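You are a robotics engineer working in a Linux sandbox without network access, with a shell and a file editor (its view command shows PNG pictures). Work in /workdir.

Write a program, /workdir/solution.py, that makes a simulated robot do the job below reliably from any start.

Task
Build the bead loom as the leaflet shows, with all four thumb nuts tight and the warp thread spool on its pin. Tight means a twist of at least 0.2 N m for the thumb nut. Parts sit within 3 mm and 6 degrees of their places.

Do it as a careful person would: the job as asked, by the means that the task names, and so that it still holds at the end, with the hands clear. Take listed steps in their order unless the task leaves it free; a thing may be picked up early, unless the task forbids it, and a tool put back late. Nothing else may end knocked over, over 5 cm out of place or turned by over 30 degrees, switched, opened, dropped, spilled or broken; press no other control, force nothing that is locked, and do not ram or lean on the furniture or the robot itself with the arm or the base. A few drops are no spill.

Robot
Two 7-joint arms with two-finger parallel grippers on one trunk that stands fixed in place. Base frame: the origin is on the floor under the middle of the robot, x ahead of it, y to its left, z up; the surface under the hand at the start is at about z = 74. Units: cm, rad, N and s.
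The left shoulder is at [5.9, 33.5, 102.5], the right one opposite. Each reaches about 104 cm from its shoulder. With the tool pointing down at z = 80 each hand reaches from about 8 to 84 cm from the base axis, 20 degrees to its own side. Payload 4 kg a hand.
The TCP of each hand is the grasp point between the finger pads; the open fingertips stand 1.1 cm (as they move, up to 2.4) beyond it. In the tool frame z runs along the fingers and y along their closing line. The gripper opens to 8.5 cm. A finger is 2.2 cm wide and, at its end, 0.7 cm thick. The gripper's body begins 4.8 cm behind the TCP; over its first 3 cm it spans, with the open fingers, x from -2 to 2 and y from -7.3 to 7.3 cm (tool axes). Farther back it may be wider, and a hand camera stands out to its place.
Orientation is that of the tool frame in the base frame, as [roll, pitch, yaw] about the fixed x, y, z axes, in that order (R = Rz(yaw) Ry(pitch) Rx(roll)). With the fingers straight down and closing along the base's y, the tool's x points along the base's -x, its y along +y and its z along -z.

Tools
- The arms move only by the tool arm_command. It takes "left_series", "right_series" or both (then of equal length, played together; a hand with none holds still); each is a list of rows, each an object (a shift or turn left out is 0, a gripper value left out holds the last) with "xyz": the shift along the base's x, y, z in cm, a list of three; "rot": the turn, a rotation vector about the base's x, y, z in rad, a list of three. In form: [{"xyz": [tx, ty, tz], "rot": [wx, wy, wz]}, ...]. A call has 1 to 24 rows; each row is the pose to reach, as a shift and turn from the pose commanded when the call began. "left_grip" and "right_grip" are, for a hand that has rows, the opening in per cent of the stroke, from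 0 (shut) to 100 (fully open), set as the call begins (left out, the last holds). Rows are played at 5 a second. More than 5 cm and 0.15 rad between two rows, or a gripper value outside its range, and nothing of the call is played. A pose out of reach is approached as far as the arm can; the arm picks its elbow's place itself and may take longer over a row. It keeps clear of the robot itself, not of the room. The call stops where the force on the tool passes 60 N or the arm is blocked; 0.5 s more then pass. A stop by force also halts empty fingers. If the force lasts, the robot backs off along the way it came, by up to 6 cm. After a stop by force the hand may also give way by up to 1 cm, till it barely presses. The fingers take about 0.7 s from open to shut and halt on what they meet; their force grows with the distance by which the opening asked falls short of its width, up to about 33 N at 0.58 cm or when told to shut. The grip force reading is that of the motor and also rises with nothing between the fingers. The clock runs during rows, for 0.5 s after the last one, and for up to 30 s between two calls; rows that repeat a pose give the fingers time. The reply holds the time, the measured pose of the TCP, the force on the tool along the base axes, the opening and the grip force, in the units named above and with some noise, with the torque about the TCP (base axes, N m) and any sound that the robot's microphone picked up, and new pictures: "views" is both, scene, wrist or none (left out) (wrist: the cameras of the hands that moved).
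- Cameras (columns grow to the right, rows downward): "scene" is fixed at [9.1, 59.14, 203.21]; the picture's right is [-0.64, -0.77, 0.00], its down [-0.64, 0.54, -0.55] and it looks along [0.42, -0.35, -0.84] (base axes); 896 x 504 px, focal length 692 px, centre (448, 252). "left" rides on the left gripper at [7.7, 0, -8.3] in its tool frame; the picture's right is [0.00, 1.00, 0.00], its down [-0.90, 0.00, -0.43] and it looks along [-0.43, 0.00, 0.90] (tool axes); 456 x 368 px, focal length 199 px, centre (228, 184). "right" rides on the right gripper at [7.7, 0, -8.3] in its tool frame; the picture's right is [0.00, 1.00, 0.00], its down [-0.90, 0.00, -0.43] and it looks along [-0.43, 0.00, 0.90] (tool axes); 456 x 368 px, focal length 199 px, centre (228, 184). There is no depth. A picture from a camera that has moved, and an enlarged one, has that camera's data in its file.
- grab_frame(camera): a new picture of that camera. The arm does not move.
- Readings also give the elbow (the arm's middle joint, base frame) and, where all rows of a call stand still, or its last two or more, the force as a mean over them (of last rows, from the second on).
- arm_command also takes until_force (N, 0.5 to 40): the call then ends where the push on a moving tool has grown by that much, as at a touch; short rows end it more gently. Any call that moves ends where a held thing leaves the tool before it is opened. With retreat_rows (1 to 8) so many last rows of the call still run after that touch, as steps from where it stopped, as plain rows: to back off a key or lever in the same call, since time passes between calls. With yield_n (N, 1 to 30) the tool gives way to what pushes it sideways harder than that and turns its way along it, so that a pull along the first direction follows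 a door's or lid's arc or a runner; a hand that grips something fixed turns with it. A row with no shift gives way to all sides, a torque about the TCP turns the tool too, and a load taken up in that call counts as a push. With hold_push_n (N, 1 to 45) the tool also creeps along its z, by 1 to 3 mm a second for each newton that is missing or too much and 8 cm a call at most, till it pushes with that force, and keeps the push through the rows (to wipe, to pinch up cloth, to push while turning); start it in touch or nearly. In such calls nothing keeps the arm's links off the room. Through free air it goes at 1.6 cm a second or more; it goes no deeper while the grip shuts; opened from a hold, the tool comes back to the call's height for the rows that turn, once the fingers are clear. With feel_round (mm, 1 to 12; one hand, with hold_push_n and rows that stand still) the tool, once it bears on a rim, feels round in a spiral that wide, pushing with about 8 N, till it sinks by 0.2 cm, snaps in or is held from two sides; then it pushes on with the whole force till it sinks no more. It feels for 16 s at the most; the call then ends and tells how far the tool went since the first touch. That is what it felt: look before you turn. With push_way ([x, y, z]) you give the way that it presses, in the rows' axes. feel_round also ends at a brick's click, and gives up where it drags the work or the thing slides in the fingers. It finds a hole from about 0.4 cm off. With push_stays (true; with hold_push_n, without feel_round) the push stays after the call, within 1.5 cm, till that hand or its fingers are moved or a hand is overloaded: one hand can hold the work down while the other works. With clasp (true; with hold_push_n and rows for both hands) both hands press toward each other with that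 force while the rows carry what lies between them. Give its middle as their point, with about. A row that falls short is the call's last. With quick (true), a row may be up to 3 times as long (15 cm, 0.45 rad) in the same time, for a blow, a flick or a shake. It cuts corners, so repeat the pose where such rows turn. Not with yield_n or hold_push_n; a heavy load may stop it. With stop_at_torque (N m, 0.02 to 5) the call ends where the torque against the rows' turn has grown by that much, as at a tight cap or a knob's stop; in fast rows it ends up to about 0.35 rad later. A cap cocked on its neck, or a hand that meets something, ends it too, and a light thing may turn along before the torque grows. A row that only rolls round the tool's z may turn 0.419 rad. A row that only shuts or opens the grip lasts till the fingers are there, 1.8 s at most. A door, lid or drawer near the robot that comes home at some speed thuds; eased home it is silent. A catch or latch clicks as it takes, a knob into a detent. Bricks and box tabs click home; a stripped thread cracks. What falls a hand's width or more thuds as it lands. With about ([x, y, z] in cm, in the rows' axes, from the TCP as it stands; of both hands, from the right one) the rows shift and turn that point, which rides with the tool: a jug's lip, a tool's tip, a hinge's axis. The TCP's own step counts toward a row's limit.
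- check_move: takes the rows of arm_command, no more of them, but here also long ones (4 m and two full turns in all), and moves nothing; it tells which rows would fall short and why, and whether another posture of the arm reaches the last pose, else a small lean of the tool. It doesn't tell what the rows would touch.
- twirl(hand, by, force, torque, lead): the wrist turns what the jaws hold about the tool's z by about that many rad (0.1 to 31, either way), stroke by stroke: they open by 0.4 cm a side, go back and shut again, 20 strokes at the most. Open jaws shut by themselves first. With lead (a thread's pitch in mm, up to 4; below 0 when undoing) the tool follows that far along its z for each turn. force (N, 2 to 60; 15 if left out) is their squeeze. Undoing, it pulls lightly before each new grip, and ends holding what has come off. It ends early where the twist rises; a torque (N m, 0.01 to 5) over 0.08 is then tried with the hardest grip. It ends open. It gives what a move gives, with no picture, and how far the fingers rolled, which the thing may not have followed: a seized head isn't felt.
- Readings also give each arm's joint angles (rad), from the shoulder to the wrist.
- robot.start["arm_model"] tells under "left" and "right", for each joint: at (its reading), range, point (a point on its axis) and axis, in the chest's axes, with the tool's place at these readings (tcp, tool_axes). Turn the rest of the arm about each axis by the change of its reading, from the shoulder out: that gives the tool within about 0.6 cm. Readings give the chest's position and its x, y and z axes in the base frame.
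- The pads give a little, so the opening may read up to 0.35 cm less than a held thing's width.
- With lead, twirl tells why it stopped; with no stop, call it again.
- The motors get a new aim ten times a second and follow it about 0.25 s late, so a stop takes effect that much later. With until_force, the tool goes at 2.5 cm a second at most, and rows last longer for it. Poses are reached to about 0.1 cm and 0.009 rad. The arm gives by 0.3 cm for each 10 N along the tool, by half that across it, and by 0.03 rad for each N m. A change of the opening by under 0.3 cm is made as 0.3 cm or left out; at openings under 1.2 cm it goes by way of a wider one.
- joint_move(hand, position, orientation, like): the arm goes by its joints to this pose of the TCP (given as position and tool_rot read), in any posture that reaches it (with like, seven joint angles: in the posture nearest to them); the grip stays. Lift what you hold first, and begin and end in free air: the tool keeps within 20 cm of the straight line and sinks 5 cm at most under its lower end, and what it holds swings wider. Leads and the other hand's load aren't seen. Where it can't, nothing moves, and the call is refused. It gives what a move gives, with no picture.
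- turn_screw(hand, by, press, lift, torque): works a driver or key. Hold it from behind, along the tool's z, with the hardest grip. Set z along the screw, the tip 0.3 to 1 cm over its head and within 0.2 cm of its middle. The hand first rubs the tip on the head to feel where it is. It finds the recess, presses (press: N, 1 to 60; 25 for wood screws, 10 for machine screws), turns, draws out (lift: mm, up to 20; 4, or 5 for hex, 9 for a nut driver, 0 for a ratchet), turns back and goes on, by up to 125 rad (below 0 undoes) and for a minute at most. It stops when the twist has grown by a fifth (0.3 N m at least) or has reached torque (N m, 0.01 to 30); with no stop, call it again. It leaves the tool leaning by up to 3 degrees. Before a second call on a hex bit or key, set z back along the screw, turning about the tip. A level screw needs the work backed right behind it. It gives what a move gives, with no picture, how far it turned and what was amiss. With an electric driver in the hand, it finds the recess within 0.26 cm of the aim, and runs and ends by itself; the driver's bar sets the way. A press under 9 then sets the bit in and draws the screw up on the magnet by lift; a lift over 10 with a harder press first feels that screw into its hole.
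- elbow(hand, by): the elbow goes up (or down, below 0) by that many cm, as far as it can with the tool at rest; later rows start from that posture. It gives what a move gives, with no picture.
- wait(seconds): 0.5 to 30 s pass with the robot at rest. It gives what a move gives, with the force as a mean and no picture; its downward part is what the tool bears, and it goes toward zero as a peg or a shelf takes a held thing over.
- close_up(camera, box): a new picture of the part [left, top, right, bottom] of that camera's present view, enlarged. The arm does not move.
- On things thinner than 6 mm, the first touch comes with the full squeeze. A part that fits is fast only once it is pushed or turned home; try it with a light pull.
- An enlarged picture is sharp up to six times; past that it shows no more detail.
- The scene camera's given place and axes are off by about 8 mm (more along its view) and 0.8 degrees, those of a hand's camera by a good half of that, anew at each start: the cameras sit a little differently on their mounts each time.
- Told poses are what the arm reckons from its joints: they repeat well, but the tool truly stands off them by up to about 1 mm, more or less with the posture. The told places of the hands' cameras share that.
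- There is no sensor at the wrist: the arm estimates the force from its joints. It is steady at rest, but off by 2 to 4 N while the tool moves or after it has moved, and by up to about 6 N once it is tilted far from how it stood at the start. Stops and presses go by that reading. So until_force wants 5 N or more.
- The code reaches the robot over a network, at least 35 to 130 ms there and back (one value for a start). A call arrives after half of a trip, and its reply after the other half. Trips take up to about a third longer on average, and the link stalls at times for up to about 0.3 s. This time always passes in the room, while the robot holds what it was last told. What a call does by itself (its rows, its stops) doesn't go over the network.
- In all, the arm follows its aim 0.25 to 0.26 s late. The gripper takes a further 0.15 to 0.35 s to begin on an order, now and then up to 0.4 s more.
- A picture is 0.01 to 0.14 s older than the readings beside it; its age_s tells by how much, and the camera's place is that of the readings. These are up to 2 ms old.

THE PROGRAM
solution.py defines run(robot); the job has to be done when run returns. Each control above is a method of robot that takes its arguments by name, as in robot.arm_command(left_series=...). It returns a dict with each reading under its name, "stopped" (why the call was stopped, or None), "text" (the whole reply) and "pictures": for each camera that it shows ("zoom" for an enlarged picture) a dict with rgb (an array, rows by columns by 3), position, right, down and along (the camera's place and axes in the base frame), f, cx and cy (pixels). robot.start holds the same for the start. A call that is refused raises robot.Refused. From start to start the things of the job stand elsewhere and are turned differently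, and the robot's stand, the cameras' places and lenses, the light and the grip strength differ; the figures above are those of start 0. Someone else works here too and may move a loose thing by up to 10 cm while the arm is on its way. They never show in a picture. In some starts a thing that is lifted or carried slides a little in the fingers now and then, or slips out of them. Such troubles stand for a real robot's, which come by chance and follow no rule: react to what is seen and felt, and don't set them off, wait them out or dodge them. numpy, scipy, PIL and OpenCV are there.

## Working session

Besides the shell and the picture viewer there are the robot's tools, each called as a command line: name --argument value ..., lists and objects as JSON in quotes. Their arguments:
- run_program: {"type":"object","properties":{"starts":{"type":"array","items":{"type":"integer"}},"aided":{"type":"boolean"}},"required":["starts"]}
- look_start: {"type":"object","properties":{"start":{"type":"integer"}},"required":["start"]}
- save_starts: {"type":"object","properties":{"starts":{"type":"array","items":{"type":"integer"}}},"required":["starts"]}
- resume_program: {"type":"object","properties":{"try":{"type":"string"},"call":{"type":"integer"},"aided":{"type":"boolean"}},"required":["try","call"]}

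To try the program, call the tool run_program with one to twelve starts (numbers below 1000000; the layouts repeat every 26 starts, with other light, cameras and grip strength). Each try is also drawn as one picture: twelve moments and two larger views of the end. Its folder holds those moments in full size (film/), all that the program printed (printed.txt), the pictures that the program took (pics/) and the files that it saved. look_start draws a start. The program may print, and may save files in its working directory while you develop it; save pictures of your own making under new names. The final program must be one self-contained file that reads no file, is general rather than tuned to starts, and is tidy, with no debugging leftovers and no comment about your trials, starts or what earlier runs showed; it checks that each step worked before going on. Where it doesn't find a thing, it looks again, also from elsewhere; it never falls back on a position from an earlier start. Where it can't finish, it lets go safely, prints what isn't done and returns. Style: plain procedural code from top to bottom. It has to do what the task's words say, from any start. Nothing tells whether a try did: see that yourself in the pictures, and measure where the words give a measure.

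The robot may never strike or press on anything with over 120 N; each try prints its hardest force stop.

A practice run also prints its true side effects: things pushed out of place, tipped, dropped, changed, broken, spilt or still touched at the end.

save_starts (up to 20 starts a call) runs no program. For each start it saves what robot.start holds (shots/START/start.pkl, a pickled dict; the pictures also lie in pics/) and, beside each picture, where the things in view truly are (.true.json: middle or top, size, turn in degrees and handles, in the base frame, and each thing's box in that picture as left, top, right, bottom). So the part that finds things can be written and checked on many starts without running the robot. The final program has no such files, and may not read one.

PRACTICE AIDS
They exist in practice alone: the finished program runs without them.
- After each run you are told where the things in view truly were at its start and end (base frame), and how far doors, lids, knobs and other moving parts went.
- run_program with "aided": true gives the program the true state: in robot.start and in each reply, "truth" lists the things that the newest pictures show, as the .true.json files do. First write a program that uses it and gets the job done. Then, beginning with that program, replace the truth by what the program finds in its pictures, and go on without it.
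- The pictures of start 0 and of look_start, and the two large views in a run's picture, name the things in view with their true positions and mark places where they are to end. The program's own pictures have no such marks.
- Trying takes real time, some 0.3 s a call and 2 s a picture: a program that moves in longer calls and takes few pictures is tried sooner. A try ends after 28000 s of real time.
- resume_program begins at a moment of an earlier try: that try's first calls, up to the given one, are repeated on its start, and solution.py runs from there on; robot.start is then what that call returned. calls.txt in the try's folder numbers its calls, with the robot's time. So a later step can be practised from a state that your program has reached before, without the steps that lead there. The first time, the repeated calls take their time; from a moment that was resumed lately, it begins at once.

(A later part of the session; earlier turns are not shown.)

```bash
cd /workdir && ls && wc -l src/*.py && ls runs | tail -20
```

```text
dev
pics
runs
shots
solution.py
src
src_013
src_015
start0
  208 src/a_shapes.py
  223 src/b_vision.py
  281 src/c_find.py
  238 src/d_move.py
  248 src/e_plan.py
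  613 src/f_job.py
 1811 total
013_start43
014_start30
015_start27
015_start30
015_start31
015_start36
015_start37
015_start40
015_start43
015_start47
016_start36
017_start36
018_start27
019_start36
020_start27
020_start33
020_start35
020_start37
020_start40
020_start43
```

```bash
cd /workdir && cat src/f_job.py
```

```text
# ---------------------------------------------------------------- keeping track of the table

def missing(kind):
    held = [arm["held"] for arm in arms.values() if arm["held"]]
    return COUNTS[kind] - sum(thing["kind"] == kind for thing in all_things() + held)


def forget(part):
    """Takes note that this loose part has to be sought again."""
    world["loose"], world["lost_near"] = without(world["loose"], part), centre_of(part)


def move_loom(pose):
    """Takes the base to be at this pose, and with it all that has been fitted."""
    shift = pose @ inverse(world["base"]["pose"])
    for thing in [world["base"]] + world["fitted"]:
        thing["pose"] = shift @ thing["pose"]


def locate_loom(views, anywhere=False):
    """Measures the loom anew, as one thing. False if it doesn't show."""
    loom, others = joined([world["base"]] + world["fitted"]), world["loose"] + world["fixtures"]
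    stayed, moved = dict(loom), dict(loom)
    confirm(views, stayed, others, reaches=(0.3, 0.15))
    confirm(views, moved, others)
    found = moved if moved["score"] > stayed["score"] + 0.02 else stayed
    if anywhere and found["score"] < 0.7:
        found = max(found, find_loom(views, loom, world["fixtures"]) or found, key=lambda guess: guess["score"])
    print('   loom %.2f %.2f %.2f' % (stayed['score'], moved['score'], found['score']), (inverse(loom['pose']) @ found['pose'])[:2, 3], '%.4f' % turn_of(inverse(loom['pose']) @ found['pose'])[2], found.get('spread', [0, 0])[:2])  #D
    if found["score"] > LEAST_SCORE["base"]:
        move_loom(found["pose"])
    return found["score"] > LEAST_SCORE["base"]


def check_loom(hand, views):
    """Measures the loom in these views, or else from farther off. It has to be about where it was."""
    before = world["base"]["pose"]
    if not locate_loom(views):
        locate_loom(views_of(hand, centre_of(world["base"]), height=27), anywhere=True)
        raise Trouble("the base didn't show where it was")
    if norm(apply(world["base"]["pose"] - before, SHAPES["base"]["corners"])).max() > 2:
        raise Trouble("the base has been moved")


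def review(views, parts):
    """Measures these loose parts anew, and forgets those that are gone."""
    for part in parts:
        others, trial = without(all_things(), part), dict(part)
        match = colour_match(views, part, others)
        if match is None:
            continue
        if confirm(views, trial, others) > LEAST_SCORE[part["kind"]]:
            part.update(trial)
        elif match < 0.3:
            print('   gone', part['kind'], centre_of(part), match, trial['score'])  #D
            forget(part)


def survey_poses(hand):
    """Places from which the camera sees the table; all of them are higher than the leaflet."""
    s, z = SIGN[hand], world["table"]
    return [tilted((50, 38 * s, z + 31), 0, 0), tilted((64, 44 * s, z + 33), 0, 0.5),
            tilted((64, 6 * s, z + 32), -0.3 * s, 0.7), tilted((48, 6 * s, z + 31), -1.4 * s, 0.2),
            tilted((52, 26 * s, z + 31), 1.3 * s, 0.3)]


def views_of(hand, point, headings=(0, -1.6, 1.3), height=19, aside=0):
    """Views of a point from some sides, as far as the arm gets there: from above, or aslant from this far aside."""
    take_turn(hand)
    inward = (SHOULDERS[hand] - point)[:2] / norm((SHOULDERS[hand] - point)[:2])
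    views = []
    for heading in SIGN[hand] * np.array(headings):
        for back in range(0 if aside else 4, 44, 2):
            near = point[:2] + back * inward + aside * np.array([np.cos(heading), np.sin(heading)])
            tool = tilted((*near, world["table"] + height), heading, 0 if aside else 0.25)
            if strain(hand, tool, REACH - 1) < np.inf and clearance(moving_things(hand, tool), world["fixtures"]) > 2.5:
                travel(hand, tool)
                views.append(look(hand))
                break
    return views


def nearer_hand(point):
    return "left" if point[1] > centre_of(world["base"])[1] / 2 else "right"


def find_missing(views):
    """Adds the missing parts that show in these views, after a close look at how each one rests."""
    for kind in COUNTS:
        for _ in range(missing(kind)):
            part = find_part(views, kind, all_things(), LIES[kind])
            if part is None:
                break
            print('   found', kind, centre_of(part), '%.2f' % part['score'], part['lie'])  #D
            if len(LIES[kind]) > 1:
                hand = nearer_hand(centre_of(part))
                set_opening(hand, STROKE)
                part = best_lie(views_of(hand, centre_of(part), (-2.2, -0.7, 0.7, 2.2), 12, 9), part, all_things())
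            if part is not None:
                print('   rests', kind, centre_of(part), '%.2f' % part['score'], part['lie'], '%.2f' % yaw_of(part['pose']))  #D
                world["loose"].append(part)


def find_strays(views, point):
    """Adds the missing parts that lie on or against other things, after a look at this point from all round."""
    hand = nearer_hand(point)
    set_opening(hand, STROKE)
    views = views + views_of(hand, point, (-2.4, -1.4, 0, 1.4, 2.4), 20, 12)
    for kind in COUNTS:
        for _ in range(missing(kind)):
            part = find_stray(views, kind, all_things())
            if part is not None:
                print('   stray', kind, centre_of(part), '%.2f' % part['score'], '%.2f' % part['lie'], '%.2f' % yaw_of(part['pose']))  #D
                world["loose"].append(part)


def search():
    """Looks for missing parts: where one has just been lost, or else all over the table."""
    views, point = [], world["lost_near"]
    if point is not None:
        set_opening(nearer_hand(point), STROKE)
        views = views_of(nearer_hand(point), point, height=24)
    else:
        for hand in HANDS:
            take_turn(hand)
            set_opening(hand, STROKE)
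            for tool in survey_poses(hand):
                travel(hand, shifted(tool, np.r_[np.random.uniform(-3, 3, 2), 0]))
                views.append(look(hand))
    locate_loom(views, anywhere=True)
    review(views, world["loose"])
    world["lost_near"] = None
    find_missing(views)
    if any(missing(kind) for kind in COUNTS):
        find_strays(views, centre_of(world["base"]) if point is None else point)


def get_ready(robot):
    """Brings both arms into their working posture, surveys the table and calibrates the cameras."""
    world.update(robot=robot, table=74.0, mount={hand: NOMINAL_MOUNT for hand in HANDS},
                 top=np.ones(GRID.shape[:2], bool), base=None, fitted=[], loose=[], fixtures=[], failures=[],
                 doubts=[], lost_near=None)
    note(robot.start)
    pictures = {hand: [robot.start["pictures"][hand]] for hand in HANDS}
    for arm in arms.values():
        arm.update(aim=arm["tool"], doubt=1.0, held=None, parked=False)
    for hand in HANDS:
        take_posture(hand, survey_poses(hand)[0])
    for shift in ((0, 0, 0), (-3, 3, 5)):
        for hand in HANDS:
            for tool in survey_poses(hand):
                go(hand, shifted(tool, shift))
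                pictures[hand].append(play(hand, [arms[hand]["aim"]], views="wrist")["pictures"][hand])
            go(hand, survey_poses(hand)[0])
        world["gains"] = {hand: colour_cast(pictures[hand]) for hand in HANDS}
        views = [make_view(hand, picture, STROKE) for hand in HANDS for picture in pictures[hand]]
        base = world["base"] = find_loom(views, make_thing("base", np.eye(4)), [])
        if base is not None:
            break
    else:
        raise Trouble("the base isn't to be seen")
    calibrate(views, [base], (2.0, 1.2, 0.6, 0.3))
    world["top"] = table_top(views, base)
    leaflet = find_leaflet(views, [base])
    world["fixtures"] = [leaflet] if leaflet else []
    for kind, count in COUNTS.items():
        for _ in range(count):
            part = find_part(views, kind, all_things(), (0,))
            world["loose"] += [part] if part else []
    print('   found', [(t['kind'], round(float(t['score']), 2)) for t in world['loose']], leaflet and leaflet['pose'][:2, 3])  #D
    for hand in HANDS:
        close = views_of(hand, centre_of(base) + (0, 8 * SIGN[hand], 0), (1.4, 0, -1.4, -2.6), 15)
        review(close, world["loose"])
        calibrate([view for view in views if view["hand"] == hand] + close, [base] + world["loose"], (0.6, 0.3, 0.15, 0.15))
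        print('mount', hand, (inverse(NOMINAL_MOUNT) @ world['mount'][hand])[:3, 3], turn_of(inverse(NOMINAL_MOUNT) @ world['mount'][hand]))  #D


# ---------------------------------------------------------------- taking and putting down

def look_at_part(hand, part, grasp):
    """Measures the part from where the hand is about to take it. It has to be about where it was."""
    tool, above = part["pose"] @ grasp["tool"], overhead(part["kind"], part["pose"], grasp)
    behind = tool @ make_pose((0, 0, (above[2, 3] - tool[2, 3]) / tool[2, 2]))
    is_free = strain(hand, behind) < np.inf and clearance([hand_at(behind, STROKE)], world["fixtures"]) > 2
    take_turn(hand)
    travel(hand, behind if is_free else above)
    set_opening(hand, STROKE)
    views, before = [look(hand)], dict(part)
    if confirm(views, dict(part), without(all_things(), part)) < 0.6:
        print('   second look', confirm(views, dict(part), without(all_things(), part)))  #D
        views += views_of(hand, centre_of(part), (-1.2, 1.2))
    part["score"] = 0
    review(views, [near for near in world["loose"] if gap(near, part, 6) < 6])
    print('   seen', part['kind'], '%.2f' % part['score'], centre_of(part), centre_of(part) - centre_of(before))  #D
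    if part["score"] == 0:
        forget(part)
    if part["score"] == 0 or norm(centre_of(part) - centre_of(before)) > 1.5:
        raise Trouble(f"the {part['kind']} isn't where it was")


def close_on(hand, kind, pose, grasp, opening):
    """Comes down on the thing and grips it. False if the hand meets something on the way or doesn't get hold of it."""
    arm, tool = arms[hand], pose @ grasp["tool"]
    travel(hand, overhead(kind, pose, grasp))
    set_opening(hand, opening)
    if press(hand, tool, 9, 0.5) and norm(arm["tool"][:3, 3] - tool[:3, 3]) > 0.3:
        print('   met something', (arm['tool'] - tool)[:3, 3], arm['force'])  #D
        return False
    set_opening(hand, 0)
    print('   grip', hand, kind, arm['width'], (inverse(tool) @ arm['tool'])[:3, 3], turn_of(inverse(tool) @ arm['tool']), arm['joints'])  #D
    if grasp["least"] < arm["width"] < grasp["width"] + (0.3 if grasp["square"] else 1.5):
        return True
    set_opening(hand, opening)
    return False


def take(plan):
    hand, part, grasp = plan["hand"], plan["part"], plan["grasp"]
    arm, kind = arms[hand], part["kind"]
    part["pose"] = plan["take"]["pose"]
    look_at_part(hand, part, grasp)
    opening = free_opening(part["pose"], grasp, without(all_things(), part), TAKE_MARGINS)
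    if opening is None:
        raise Trouble(f"there is no room to take the {kind}")
    if not close_on(hand, kind, part["pose"], grasp, opening):
        forget(part)
        raise Trouble(f"the fingers didn't get hold of the {kind}")
    # Shutting the jaws has centred the part between them; the rest of the arm's miss stays.
    miss = inverse(arm["tool"]) @ part["pose"] @ grasp["tool"]
    arm.update(held=part, grasp=grasp, source={"pose": part["pose"], "opening": opening, "lie": part["lie"]},
               in_hand=make_pose(miss[:3, 3] * (1, 0, 1), turn_of(miss) * (0, 1, 0)) @ inverse(grasp["tool"]))
    world["loose"] = without(world["loose"], part)
    rise(hand)


def look_holding(hand):
    """A view with a part in the hand. Notes how the part has slid in the fingers, if it clearly has."""
    arm, view = arms[hand], look(hand)
    if arm["grasp"]["square"]:
        part, bare = view["carried"][0], dict(view, carried=[])
        kept, slid = dict(part), dict(part)
        confirm([bare], kept, all_things(), (0.04, 0, 0.04, 0, 0.003, 0), (0.15,))
        confirm([bare], slid, all_things(), (0.6, 0, 0.6, 0, 0.15, 0), (0.8, 0.4, 0.2, 0.15))
        slide = inverse(part["pose"]) @ slid["pose"]
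        print('   held %.2f %.2f' % (kept['score'], slid['score']), slide[[0, 2], 3], '%.3f' % turn_of(slide)[1], slid['spread'][[0, 2, 4]], 'w', arm['width'])  #D
        if slid["score"] > max(kept["score"] + 0.15, 0.5) and norm(slide[:3, 3]) + 3 * norm(turn_of(slide)) > 0.35:
            print('   SLID')  #D
            view["carried"], arm["in_hand"] = [slid], inverse(view["tool"]) @ slid["pose"]
    return view


def let_go(hand, opening, back=0.0):
    """Opens the fingers, draws them back along their length by so much, and lifts the hand."""
    arms[hand]["held"] = None
    set_opening(hand, max(opening, arms[hand]["width"] + 0.5))
    if back:
        go(hand, arms[hand]["aim"] @ make_pose((0, 0, -back)), 0.5)
    rise(hand)


def put_down(hand, put):
    """Sets the held part on the table. If that is to change how it rests, it has to be sought there."""
    arm = arms[hand]
    part = dict(arm["held"], pose=put["pose"])
    travel(hand, overhead(part["kind"], put["pose"], arm["grasp"]))
    look_holding(hand)
    tool = put["pose"] @ inverse(arm["in_hand"])
    if strain(hand, tool, REACH + 0.6) == np.inf or lowest([hand_at(tool, put["opening"])]) < 0:
        tool = put["pose"] @ arm["grasp"]["tool"]
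    go(hand, shifted(tool, 3 * UP), 2.0)
    press(hand, shifted(tool, -0.15 * UP), 6)
    print('   put', (arm['tool'] - tool)[:3, 3], arm['width'], arm['joints'])  #D
    settles = put["lie"] != part["lie"] or is_stray(part)
    let_go(hand, put["opening"], 2.0 * settles)
    world["loose"].append(part)
    if settles:
        forget(part)
        travel(hand, survey_poses(hand)[0])
        take_posture(hand, survey_poses(hand)[0])


def relay(plan):
    print('relay', plan['hand'], plan['part']['kind'], centre_of(plan['part']), '->', plan['put']['pose'][:2, 3], 'cost %.1f' % plan['grasp']['cost'], plan['grasp']['square'], plan['part']['lie'], plan['grasp']['lie'])  #D
    world["plan"] = plan
    take(plan)
    put_down(plan["hand"], plan["put"])


def clear_hands():
    """After a step has gone wrong: sets what a hand holds on the table, and lifts the hands clear."""
    for hand, arm in arms.items():
        for afresh in (True, False):
            try:
                rise(hand)
                if arm["held"]:
                    part, pose = arm["held"], arm["tool"] @ arm["in_hand"]
                    put = afresh and free_spot(hand, part["kind"], pose, arm["grasp"], part["lie"], all_things())
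                    put_down(hand, put or arm["source"])
            except Trouble as trouble:
                print(f"While clearing the hand: {trouble}.")


# ---------------------------------------------------------------- bringing the base within reach

def loom_seat(x, y, z, yaw=0.0):
    return make_pose((x, y, z), yaw * UP)


def studs_in_reach(base, margin):
    """Whether a hand can stand upright over each stud, as it must to turn the nut."""
    def reach(hand, stud):
        return norm(np.r_[stud[:2], world["table"] + CARRY + 2.9 + WRIST] - SHOULDERS[hand])

    return all(min(reach(hand, stud) for hand in HANDS) < REACH - margin
               for stud in apply(base, [(x, y, 0) for x, y in STUDS]))


def plan_drag():
    """The shortest pull that brings the studs within reach, with the parts that lie in its way."""
    loom, options = joined([world["base"]] + world["fitted"]), []
    for angle in np.arange(-0.6, 0.61, 0.2):
        shifts = [length * np.array([-np.cos(angle), np.sin(angle), 0]) for length in np.arange(1, 20, 0.5)]
        shift = next((shift for shift in shifts if studs_in_reach(shifted(loom["pose"], shift), 1.2)), None)
        if shift is not None:
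            swept = [dict(loom, pose=shifted(loom["pose"], share * shift)) for share in (0.5, 1.15)]
            in_way = [part for part in world["loose"] if clearance([part], swept) < 1.5]
            off_table = not world["top"][cell_of(apply(swept[1]["pose"], SHAPES["base"]["corners"]))].all()
            options.append((norm(shift) + 4 * abs(angle) + 8 * len(in_way) + 30 * off_table, shift, swept, in_way))
    if not options:
        raise Trouble("the base is out of reach")
    return min(options, key=lambda option: option[0])[1:]


def drag_base():
    """Clears the way and pulls the base nearer by the stud that is next to its middle."""
    shift, swept, in_way = plan_drag()
    print('drag', shift, [part['kind'] for part in in_way])  #D
    if in_way:
        plan = plan_relay(in_way[:1], keep_out=swept)
        if plan is None:
            raise Trouble(f"a {in_way[0]['kind']} lies in the base's way")
        return relay(plan)
    seat = min((loom_seat(-STUD, y, 0) for y in (-STUD, STUD)), key=lambda seat: (world["base"]["pose"] @ seat)[0, 3])
    options = [(cost + grasp["cost"], hand, grasp, pose) for hand in HANDS for grasp in grasps_of("stud")[:4]
               for cost, pose in reachable_ends(hand, "stud", world["base"]["pose"] @ seat, grasp)]
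    for _, hand, grasp, pose in sorted(options, key=lambda option: option[0]):
        if free_opening(pose, grasp, world["loose"] + world["fixtures"], (1.0,)):
            break
    else:
        raise Trouble("no hand can get at the base's stud")
    seat = inverse(world["base"]["pose"]) @ pose
    check_loom(hand, views_of(hand, pose[:3, 3], (0,)))
    if not close_on(hand, "stud", world["base"]["pose"] @ seat, grasp, 2.6):
        raise Trouble("the fingers didn't get hold of the base's stud")
    start = arms[hand]["tool"]
    press(hand, shifted(arms[hand]["aim"], shift), 20, 0.5)
    move_loom(shifted(world["base"]["pose"], (arms[hand]["tool"] - start)[:3, 3] * (1, 1, 0)))
    let_go(hand, 2.6)
    locate_loom(views_of(hand, centre_of(world["base"]), (0, -1.4)), anywhere=True)


# ---------------------------------------------------------------- building the loom

# The leaflet's steps: the part, its seats in the loom's frame, and how high it is when it begins to go in.
STEPS = [
    ("side", [loom_seat(0, y, BASE_TOP) for y in (-STUD, STUD)], STUD_TOP),
    ("roller", [loom_seat(x, 0, BASE_TOP + 3.52, np.pi / 2) for x in (-ROLLER_X, ROLLER_X)], BASE_TOP + 5.3),
    ("bridge", [loom_seat(x, 0, BASE_TOP + 2.75, np.pi / 2) for x in (-BRIDGE_X, BRIDGE_X)], BASE_TOP + 4),
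    ("rail", [loom_seat(0, y, BASE_TOP + 4) for y in (-STUD, STUD)], STUD_TOP),
    ("nut", [loom_seat(x, y, BASE_TOP + 5.2) for x, y in STUDS], STUD_TOP),
    ("spool", [loom_seat(PIN_X, 0, BASE_TOP)], PIN_TOP),
]

TIGHT_AIM = 0.3  # N m, well over the 0.2 that is asked for
TWIST_PER_SQUEEZE = 0.0075  # N m for each N of the grip, when the pads begin to slip on a nut
TWIST_PER_STROKE = 0.02  # N m that a slow stroke with slipping pads adds


def true_seat(kind, seat, views):
    """Where the part belongs. Rollers and bridges lie in the sides, which have some play on their studs."""
    pose = world["base"]["pose"] @ seat
    if kind in ("roller", "bridge"):
        sides = [dict(thing) for thing in world["fitted"] if thing["kind"] == "side"]
        others = [thing for thing in all_things() if thing["kind"] != "side"]
        fit(views, sides, (0.05, 0.05, 0.01, 0.005, 0.001, 0.01), others, (0.3, 0.15))
        notches = [apply(side["pose"], [(seat[0, 3], 0, 0), (-seat[0, 3], 0, 0)]) for side in sides]
        notches = [pair[norm(pair - pose[:3, 3]).argmin()] for pair in notches]
        pose = shifted(pose, (np.mean(notches, 0) - pose[:3, 3]) * (1, 1, 0))
    return pose


def wiggle(hand, tool, size):
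    """Pushes the held part down lightly while it goes round in a spiral and turns a little to and fro."""
    start = shifted(tool, (arms[hand]["aim"][2, 3] - tool[2, 3]) * UP)
    angles = np.arange(1, 24) * 0.82
    poses = [make_pose(start[:3, 3] + size * angle / angles[-1] * np.array([np.cos(angle), np.sin(angle), 0]),
                       0.06 * size * np.sin(0.6 * angle) * UP) @ shifted(start, -start[:3, 3]) for angle in angles]
    play(hand, poses + [start], hold_push_n=5, push_way=[0, 0, -1])


def lower_in(hand, tool, slack):
    """Lowers the held part till it sits, feeling for the way where it catches. False if it stays over slack too high."""
    arm = arms[hand]
    for size in (0, 0.2, 0.35, 0.35):
        if size:
            wiggle(hand, tool, size)
        press(hand, shifted(tool, -0.3 * UP), 6)
        print('   pushed', size, 'left %.2f' % (arm['tool'][2, 3] - tool[2, 3]), (arm['tool'] - tool)[:2, 3], arm['force'])  #D
        if arm["tool"][2, 3] - tool[2, 3] < slack:
            return True
    return False


def roll(hand, angle, pace, **options):
    """Turns the tool about its own axis, clockwise as seen from behind it."""
    steps = np.linspace(0, angle, int(abs(angle) / pace) + 2)[1:]
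    follow(hand, [arms[hand]["aim"] @ make_pose(turn=step * UP) for step in steps], **options)


def start_thread(hand, tool, feel):
    """Sets the nut on its stud and turns it under a light push. True if it then holds against a light pull."""
    arm = arms[hand]
    press(hand, tool, 6, 0.15)
    print('   touched %.2f' % (arm['tool'][2, 3] - tool[2, 3]), (arm['tool'] - tool)[:2, 3])  #D
    if feel:
        wiggle(hand, tool, 0.3)
    for share in (0.5, 1):
        roll(hand, share * (arm["roll"] + 2.6), 0.15, hold_push_n=5)
        print('   rolled %.2f' % (arm['tool'][2, 3] - tool[2, 3]), (arm['tool'] - tool)[:2, 3], '%.2f' % arm['roll'], arm['force'])  #D
    readings = []
    for lift in (0.25, 0.3, -0.3):
        play(hand, [shifted(arm["aim"], lift * UP)] * 3)
        readings.append(arm["tool"][2, 3] + 0.03 * arm["force"][2])
    print('   pull test %.2f' % (readings[1] - readings[0]))  #D
    return readings[1] - readings[0] < 0.08


def insert(hand, seat, entry):
    """Carries the held part to its seat and lowers it in, measuring the loom and the part on the way."""
    arm = arms[hand]
    kind, depth = arm["held"]["kind"], entry - seat[2, 3]
    top = overhead(kind, world["base"]["pose"] @ seat, arm["grasp"])
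    views = []
    for forward in (8, 5, 2, 0):
        tool = shifted(top, forward * top[:3, 0] * (1, 1, 0) + 4 * UP)
        if strain(hand, tool) < np.inf and clearance(moving_things(hand, tool), world["fixtures"]) > 2.5:
            travel(hand, tool)
            views.append(look_holding(hand))
            break
    travel(hand, top)
    views.append(look_holding(hand))
    check_loom(hand, views)
    for attempt in range(2):
        tool = true_seat(kind, seat, views) @ inverse(arm["in_hand"])
        must_go(hand, shifted(tool, (depth + 1.5) * UP), 2.0)
        views = views[:2 * (attempt == 0)] + [look_holding(hand)]
        check_loom(hand, views)
        tool = true_seat(kind, seat, views) @ inverse(arm["in_hand"])
        if kind == "nut" and (norm(arm["in_hand"][:2, 3]) > 0.2 or arm["in_hand"][2, 2] > -0.998):
            raise Trouble("the nut has slid in the fingers")
        must_go(hand, shifted(tool, (depth + 2) * UP), 2.0)
        must_go(hand, shifted(tool, (depth + 0.7) * UP), 0.5)
        print('   miss', (arm['tool'] - tool)[:2, 3], turn_of(inverse(tool) @ arm['tool']))  #D
        if start_thread(hand, tool, attempt > 0) if kind == "nut" else lower_in(hand, tool, max(0.35, depth / 5)):
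            return
        go(hand, shifted(arm["aim"], (tool[2, 3] + depth + 1.5 - arm["aim"][2, 3]) * UP), 0.5)
    raise Trouble(f"the {kind} doesn't go in")


def tighten(hand, height):
    """Runs the nut down its stud till the twist rises, then turns it on with the hardest grip while the pads slip.

    height is that of the tool with the nut home. True if the twist was felt both before and after the hard strokes.
    """
    arm, was_home = arms[hand], False
    arm["held"] = None
    for _ in range(8):
        stopped = call("twirl", hand=hand, by=20, lead=1.0, torque=0.13)["stopped"] or ""
        is_home = "rose to the torque" in stopped or "turns too hard" in stopped
        print('   twirl', arm['tool'][:3, 3], '%.2f' % height, stopped, NUTS())  #D
        lose_aim(hand)
        start = tool_pose((*arm["tool"][:2, 3], height + 0.15), bearing(hand, arm["tool"]) + 1.5)
        go(hand, start, 1.0)
        if is_home and was_home:
            return True
        twist, was_home = 0, is_home
        while is_home and twist < TIGHT_AIM:
            set_opening(hand, 0)
            twist = max(twist, TWIST_PER_SQUEEZE * arm["squeeze"]) + TWIST_PER_STROKE
            roll(hand, 3, 0.032)
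            print('   hard stroke', arm['squeeze'], '%.2f' % twist, NUTS())  #D
            set_opening(hand, 3.6)
            go(hand, start)
    return False


def measure_seated(hand, kind, seat):
    """The part as it shows in or near its seat, or None; and whether it is within the task's limits."""
    set_opening(hand, STROKE)
    views = [look(hand)]
    for more in (False, True):
        if more:
            views += views_of(hand, (world["base"]["pose"] @ seat)[:3, 3], (-1.2, 1.2))
        part = make_thing(kind, world["base"]["pose"] @ seat)
        world["fitted"].append(part)
        locate_loom(views)
        world["fitted"].pop()
        score = confirm(views, part, all_things(), (0.3, 0.3, 0.3 * (kind in ROUND), 0, 0, 0.03), (0.6, 0.3, 0.15))
        error = inverse(world["base"]["pose"] @ seat) @ part["pose"]
        print('   seated %.2f' % score, error[:3, 3], turn_of(error))  #D
        if score > 0.45 and norm(error[:2, 3]) < 0.3 and abs(error[2, 3]) < 0.45 and norm(turn_of(error)) < 0.08:
            return part, True
    return (part if score > 0.45 else None), False


def seat_part(plan, seat, entry):
    """Takes a part, sets it in its seat and checks that it is there."""
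    hand, kind = plan["hand"], plan["part"]["kind"]
    put = inverse(world["base"]["pose"]) @ plan["put"]["pose"]
    if kind == "nut":  # wind the wrist back, so that the first turn can be a long one
        wound = bearing(hand, plan["put"]["pose"] @ plan["grasp"]["tool"]) + 2
        put = put @ make_pose(turn=(wound - yaw_of(plan["put"]["pose"])) * UP)
    print('fit', kind, hand, 'cost %.2f' % plan['grasp']['cost'], centre_of(plan['part']), '->', plan['put']['pose'][:2, 3], plan['take']['opening'], plan['put']['opening'])  #D
    world["plan"] = plan
    take(plan)
    insert(hand, put, entry)
    is_tight = kind == "nut" and tighten(hand, (world["base"]["pose"] @ put @ plan["grasp"]["tool"])[2, 3])
    let_go(hand, plan["put"]["opening"])
    part, is_seated = measure_seated(hand, kind, put)
    if is_seated or is_tight:
        world["fitted"].append(dict(make_thing(kind, world["base"]["pose"] @ put), seat=seat))
        world["doubts"] += ["a nut may not be tight"] * (kind == "nut" and not is_tight)
    elif part is not None:
        world["loose"].append(part)
        raise Trouble(f"the {kind} doesn't sit right")
    else:
        world["lost_near"] = (world["base"]["pose"] @ put)[:3, 3]
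        raise Trouble(f"the {kind} isn't in its seat")


def next_move(kind, seat, entry):
    """One move toward filling this seat: pulling the base nearer, a search, moving a part on the table, or seating it."""
    parts = [part for part in world["loose"] if part["kind"] == kind]
    strays = [part for part in world["loose"] if is_stray(part)]
    if world["lost_near"] is not None or not parts + strays:
        return search()
    plan = plan_relay(strays)
    if plan is not None:
        return relay(plan)
    if not parts:
        return search()
    if not studs_in_reach(world["base"]["pose"], 0.3) and not world["fitted"]:
        return drag_base()
    plan = plan_direct(parts, world["base"]["pose"] @ seat)
    if plan is not None:
        return seat_part(plan, seat, entry)
    plan = plan_relay(parts, world["base"]["pose"] @ seat)
    if plan is not None:
        return relay(plan)
    forget(parts[0])
    raise Trouble(f"no hand can bring a {kind} to its seat")


def is_filled(seat):
    return any(thing["seat"] is seat for thing in world["fitted"])


def build():
    for kind, seats, entry in STEPS:
        for seat in sorted(seats, key=lambda seat: -(world["base"]["pose"] @ seat)[0, 3]):
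            for _ in range(14):
                world["plan"] = None
                try:
                    next_move(kind, seat, entry)
                except Trouble as trouble:
                    print(f"Trying again: {trouble}.")
                    if world["plan"]:
                        world["failures"].append((world["plan"]["hand"], id(world["plan"]["grasp"])))
                    clear_hands()
                if is_filled(seat):
                    break
            else:
                raise Trouble(f"a {kind} couldn't be fitted")


def inspect_loom():
    """Takes a last look at the whole loom, and notes the parts that don't show in their seats."""
    hand = nearer_hand(centre_of(world["base"]))
    set_opening(hand, STROKE)
    views = views_of(hand, centre_of(world["base"]), height=24)
    locate_loom(views, anywhere=True)
    matches = [(part["kind"], colour_match(views, part, all_things())) for part in world["fitted"]]
    print('   inspected', [(kind, match and round(float(match), 2)) for kind, match in matches])  #D
    world["doubts"] += [f"a {kind} doesn't show in its seat" for kind, match in matches if match is not None and match < 0.3]


def run(robot):
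    try:
        get_ready(robot)
        build()
        inspect_loom()
    except Trouble as trouble:
        world["doubts"].append(str(trouble))
        clear_hands()
    for hand in HANDS:
        try:
            park(hand)
            if not arms[hand]["held"]:
                set_opening(hand, STROKE)
        except Trouble as trouble:
            print(f"The hand stays where it is: {trouble}.")
    undone = world["doubts"] + [f"a {kind} isn't fitted" for kind, seats, _ in STEPS for seat in seats if not is_filled(seat)]
    print(f"The loom isn't finished: {'; '.join(undone)}." if undone else "The loom is built.")
```

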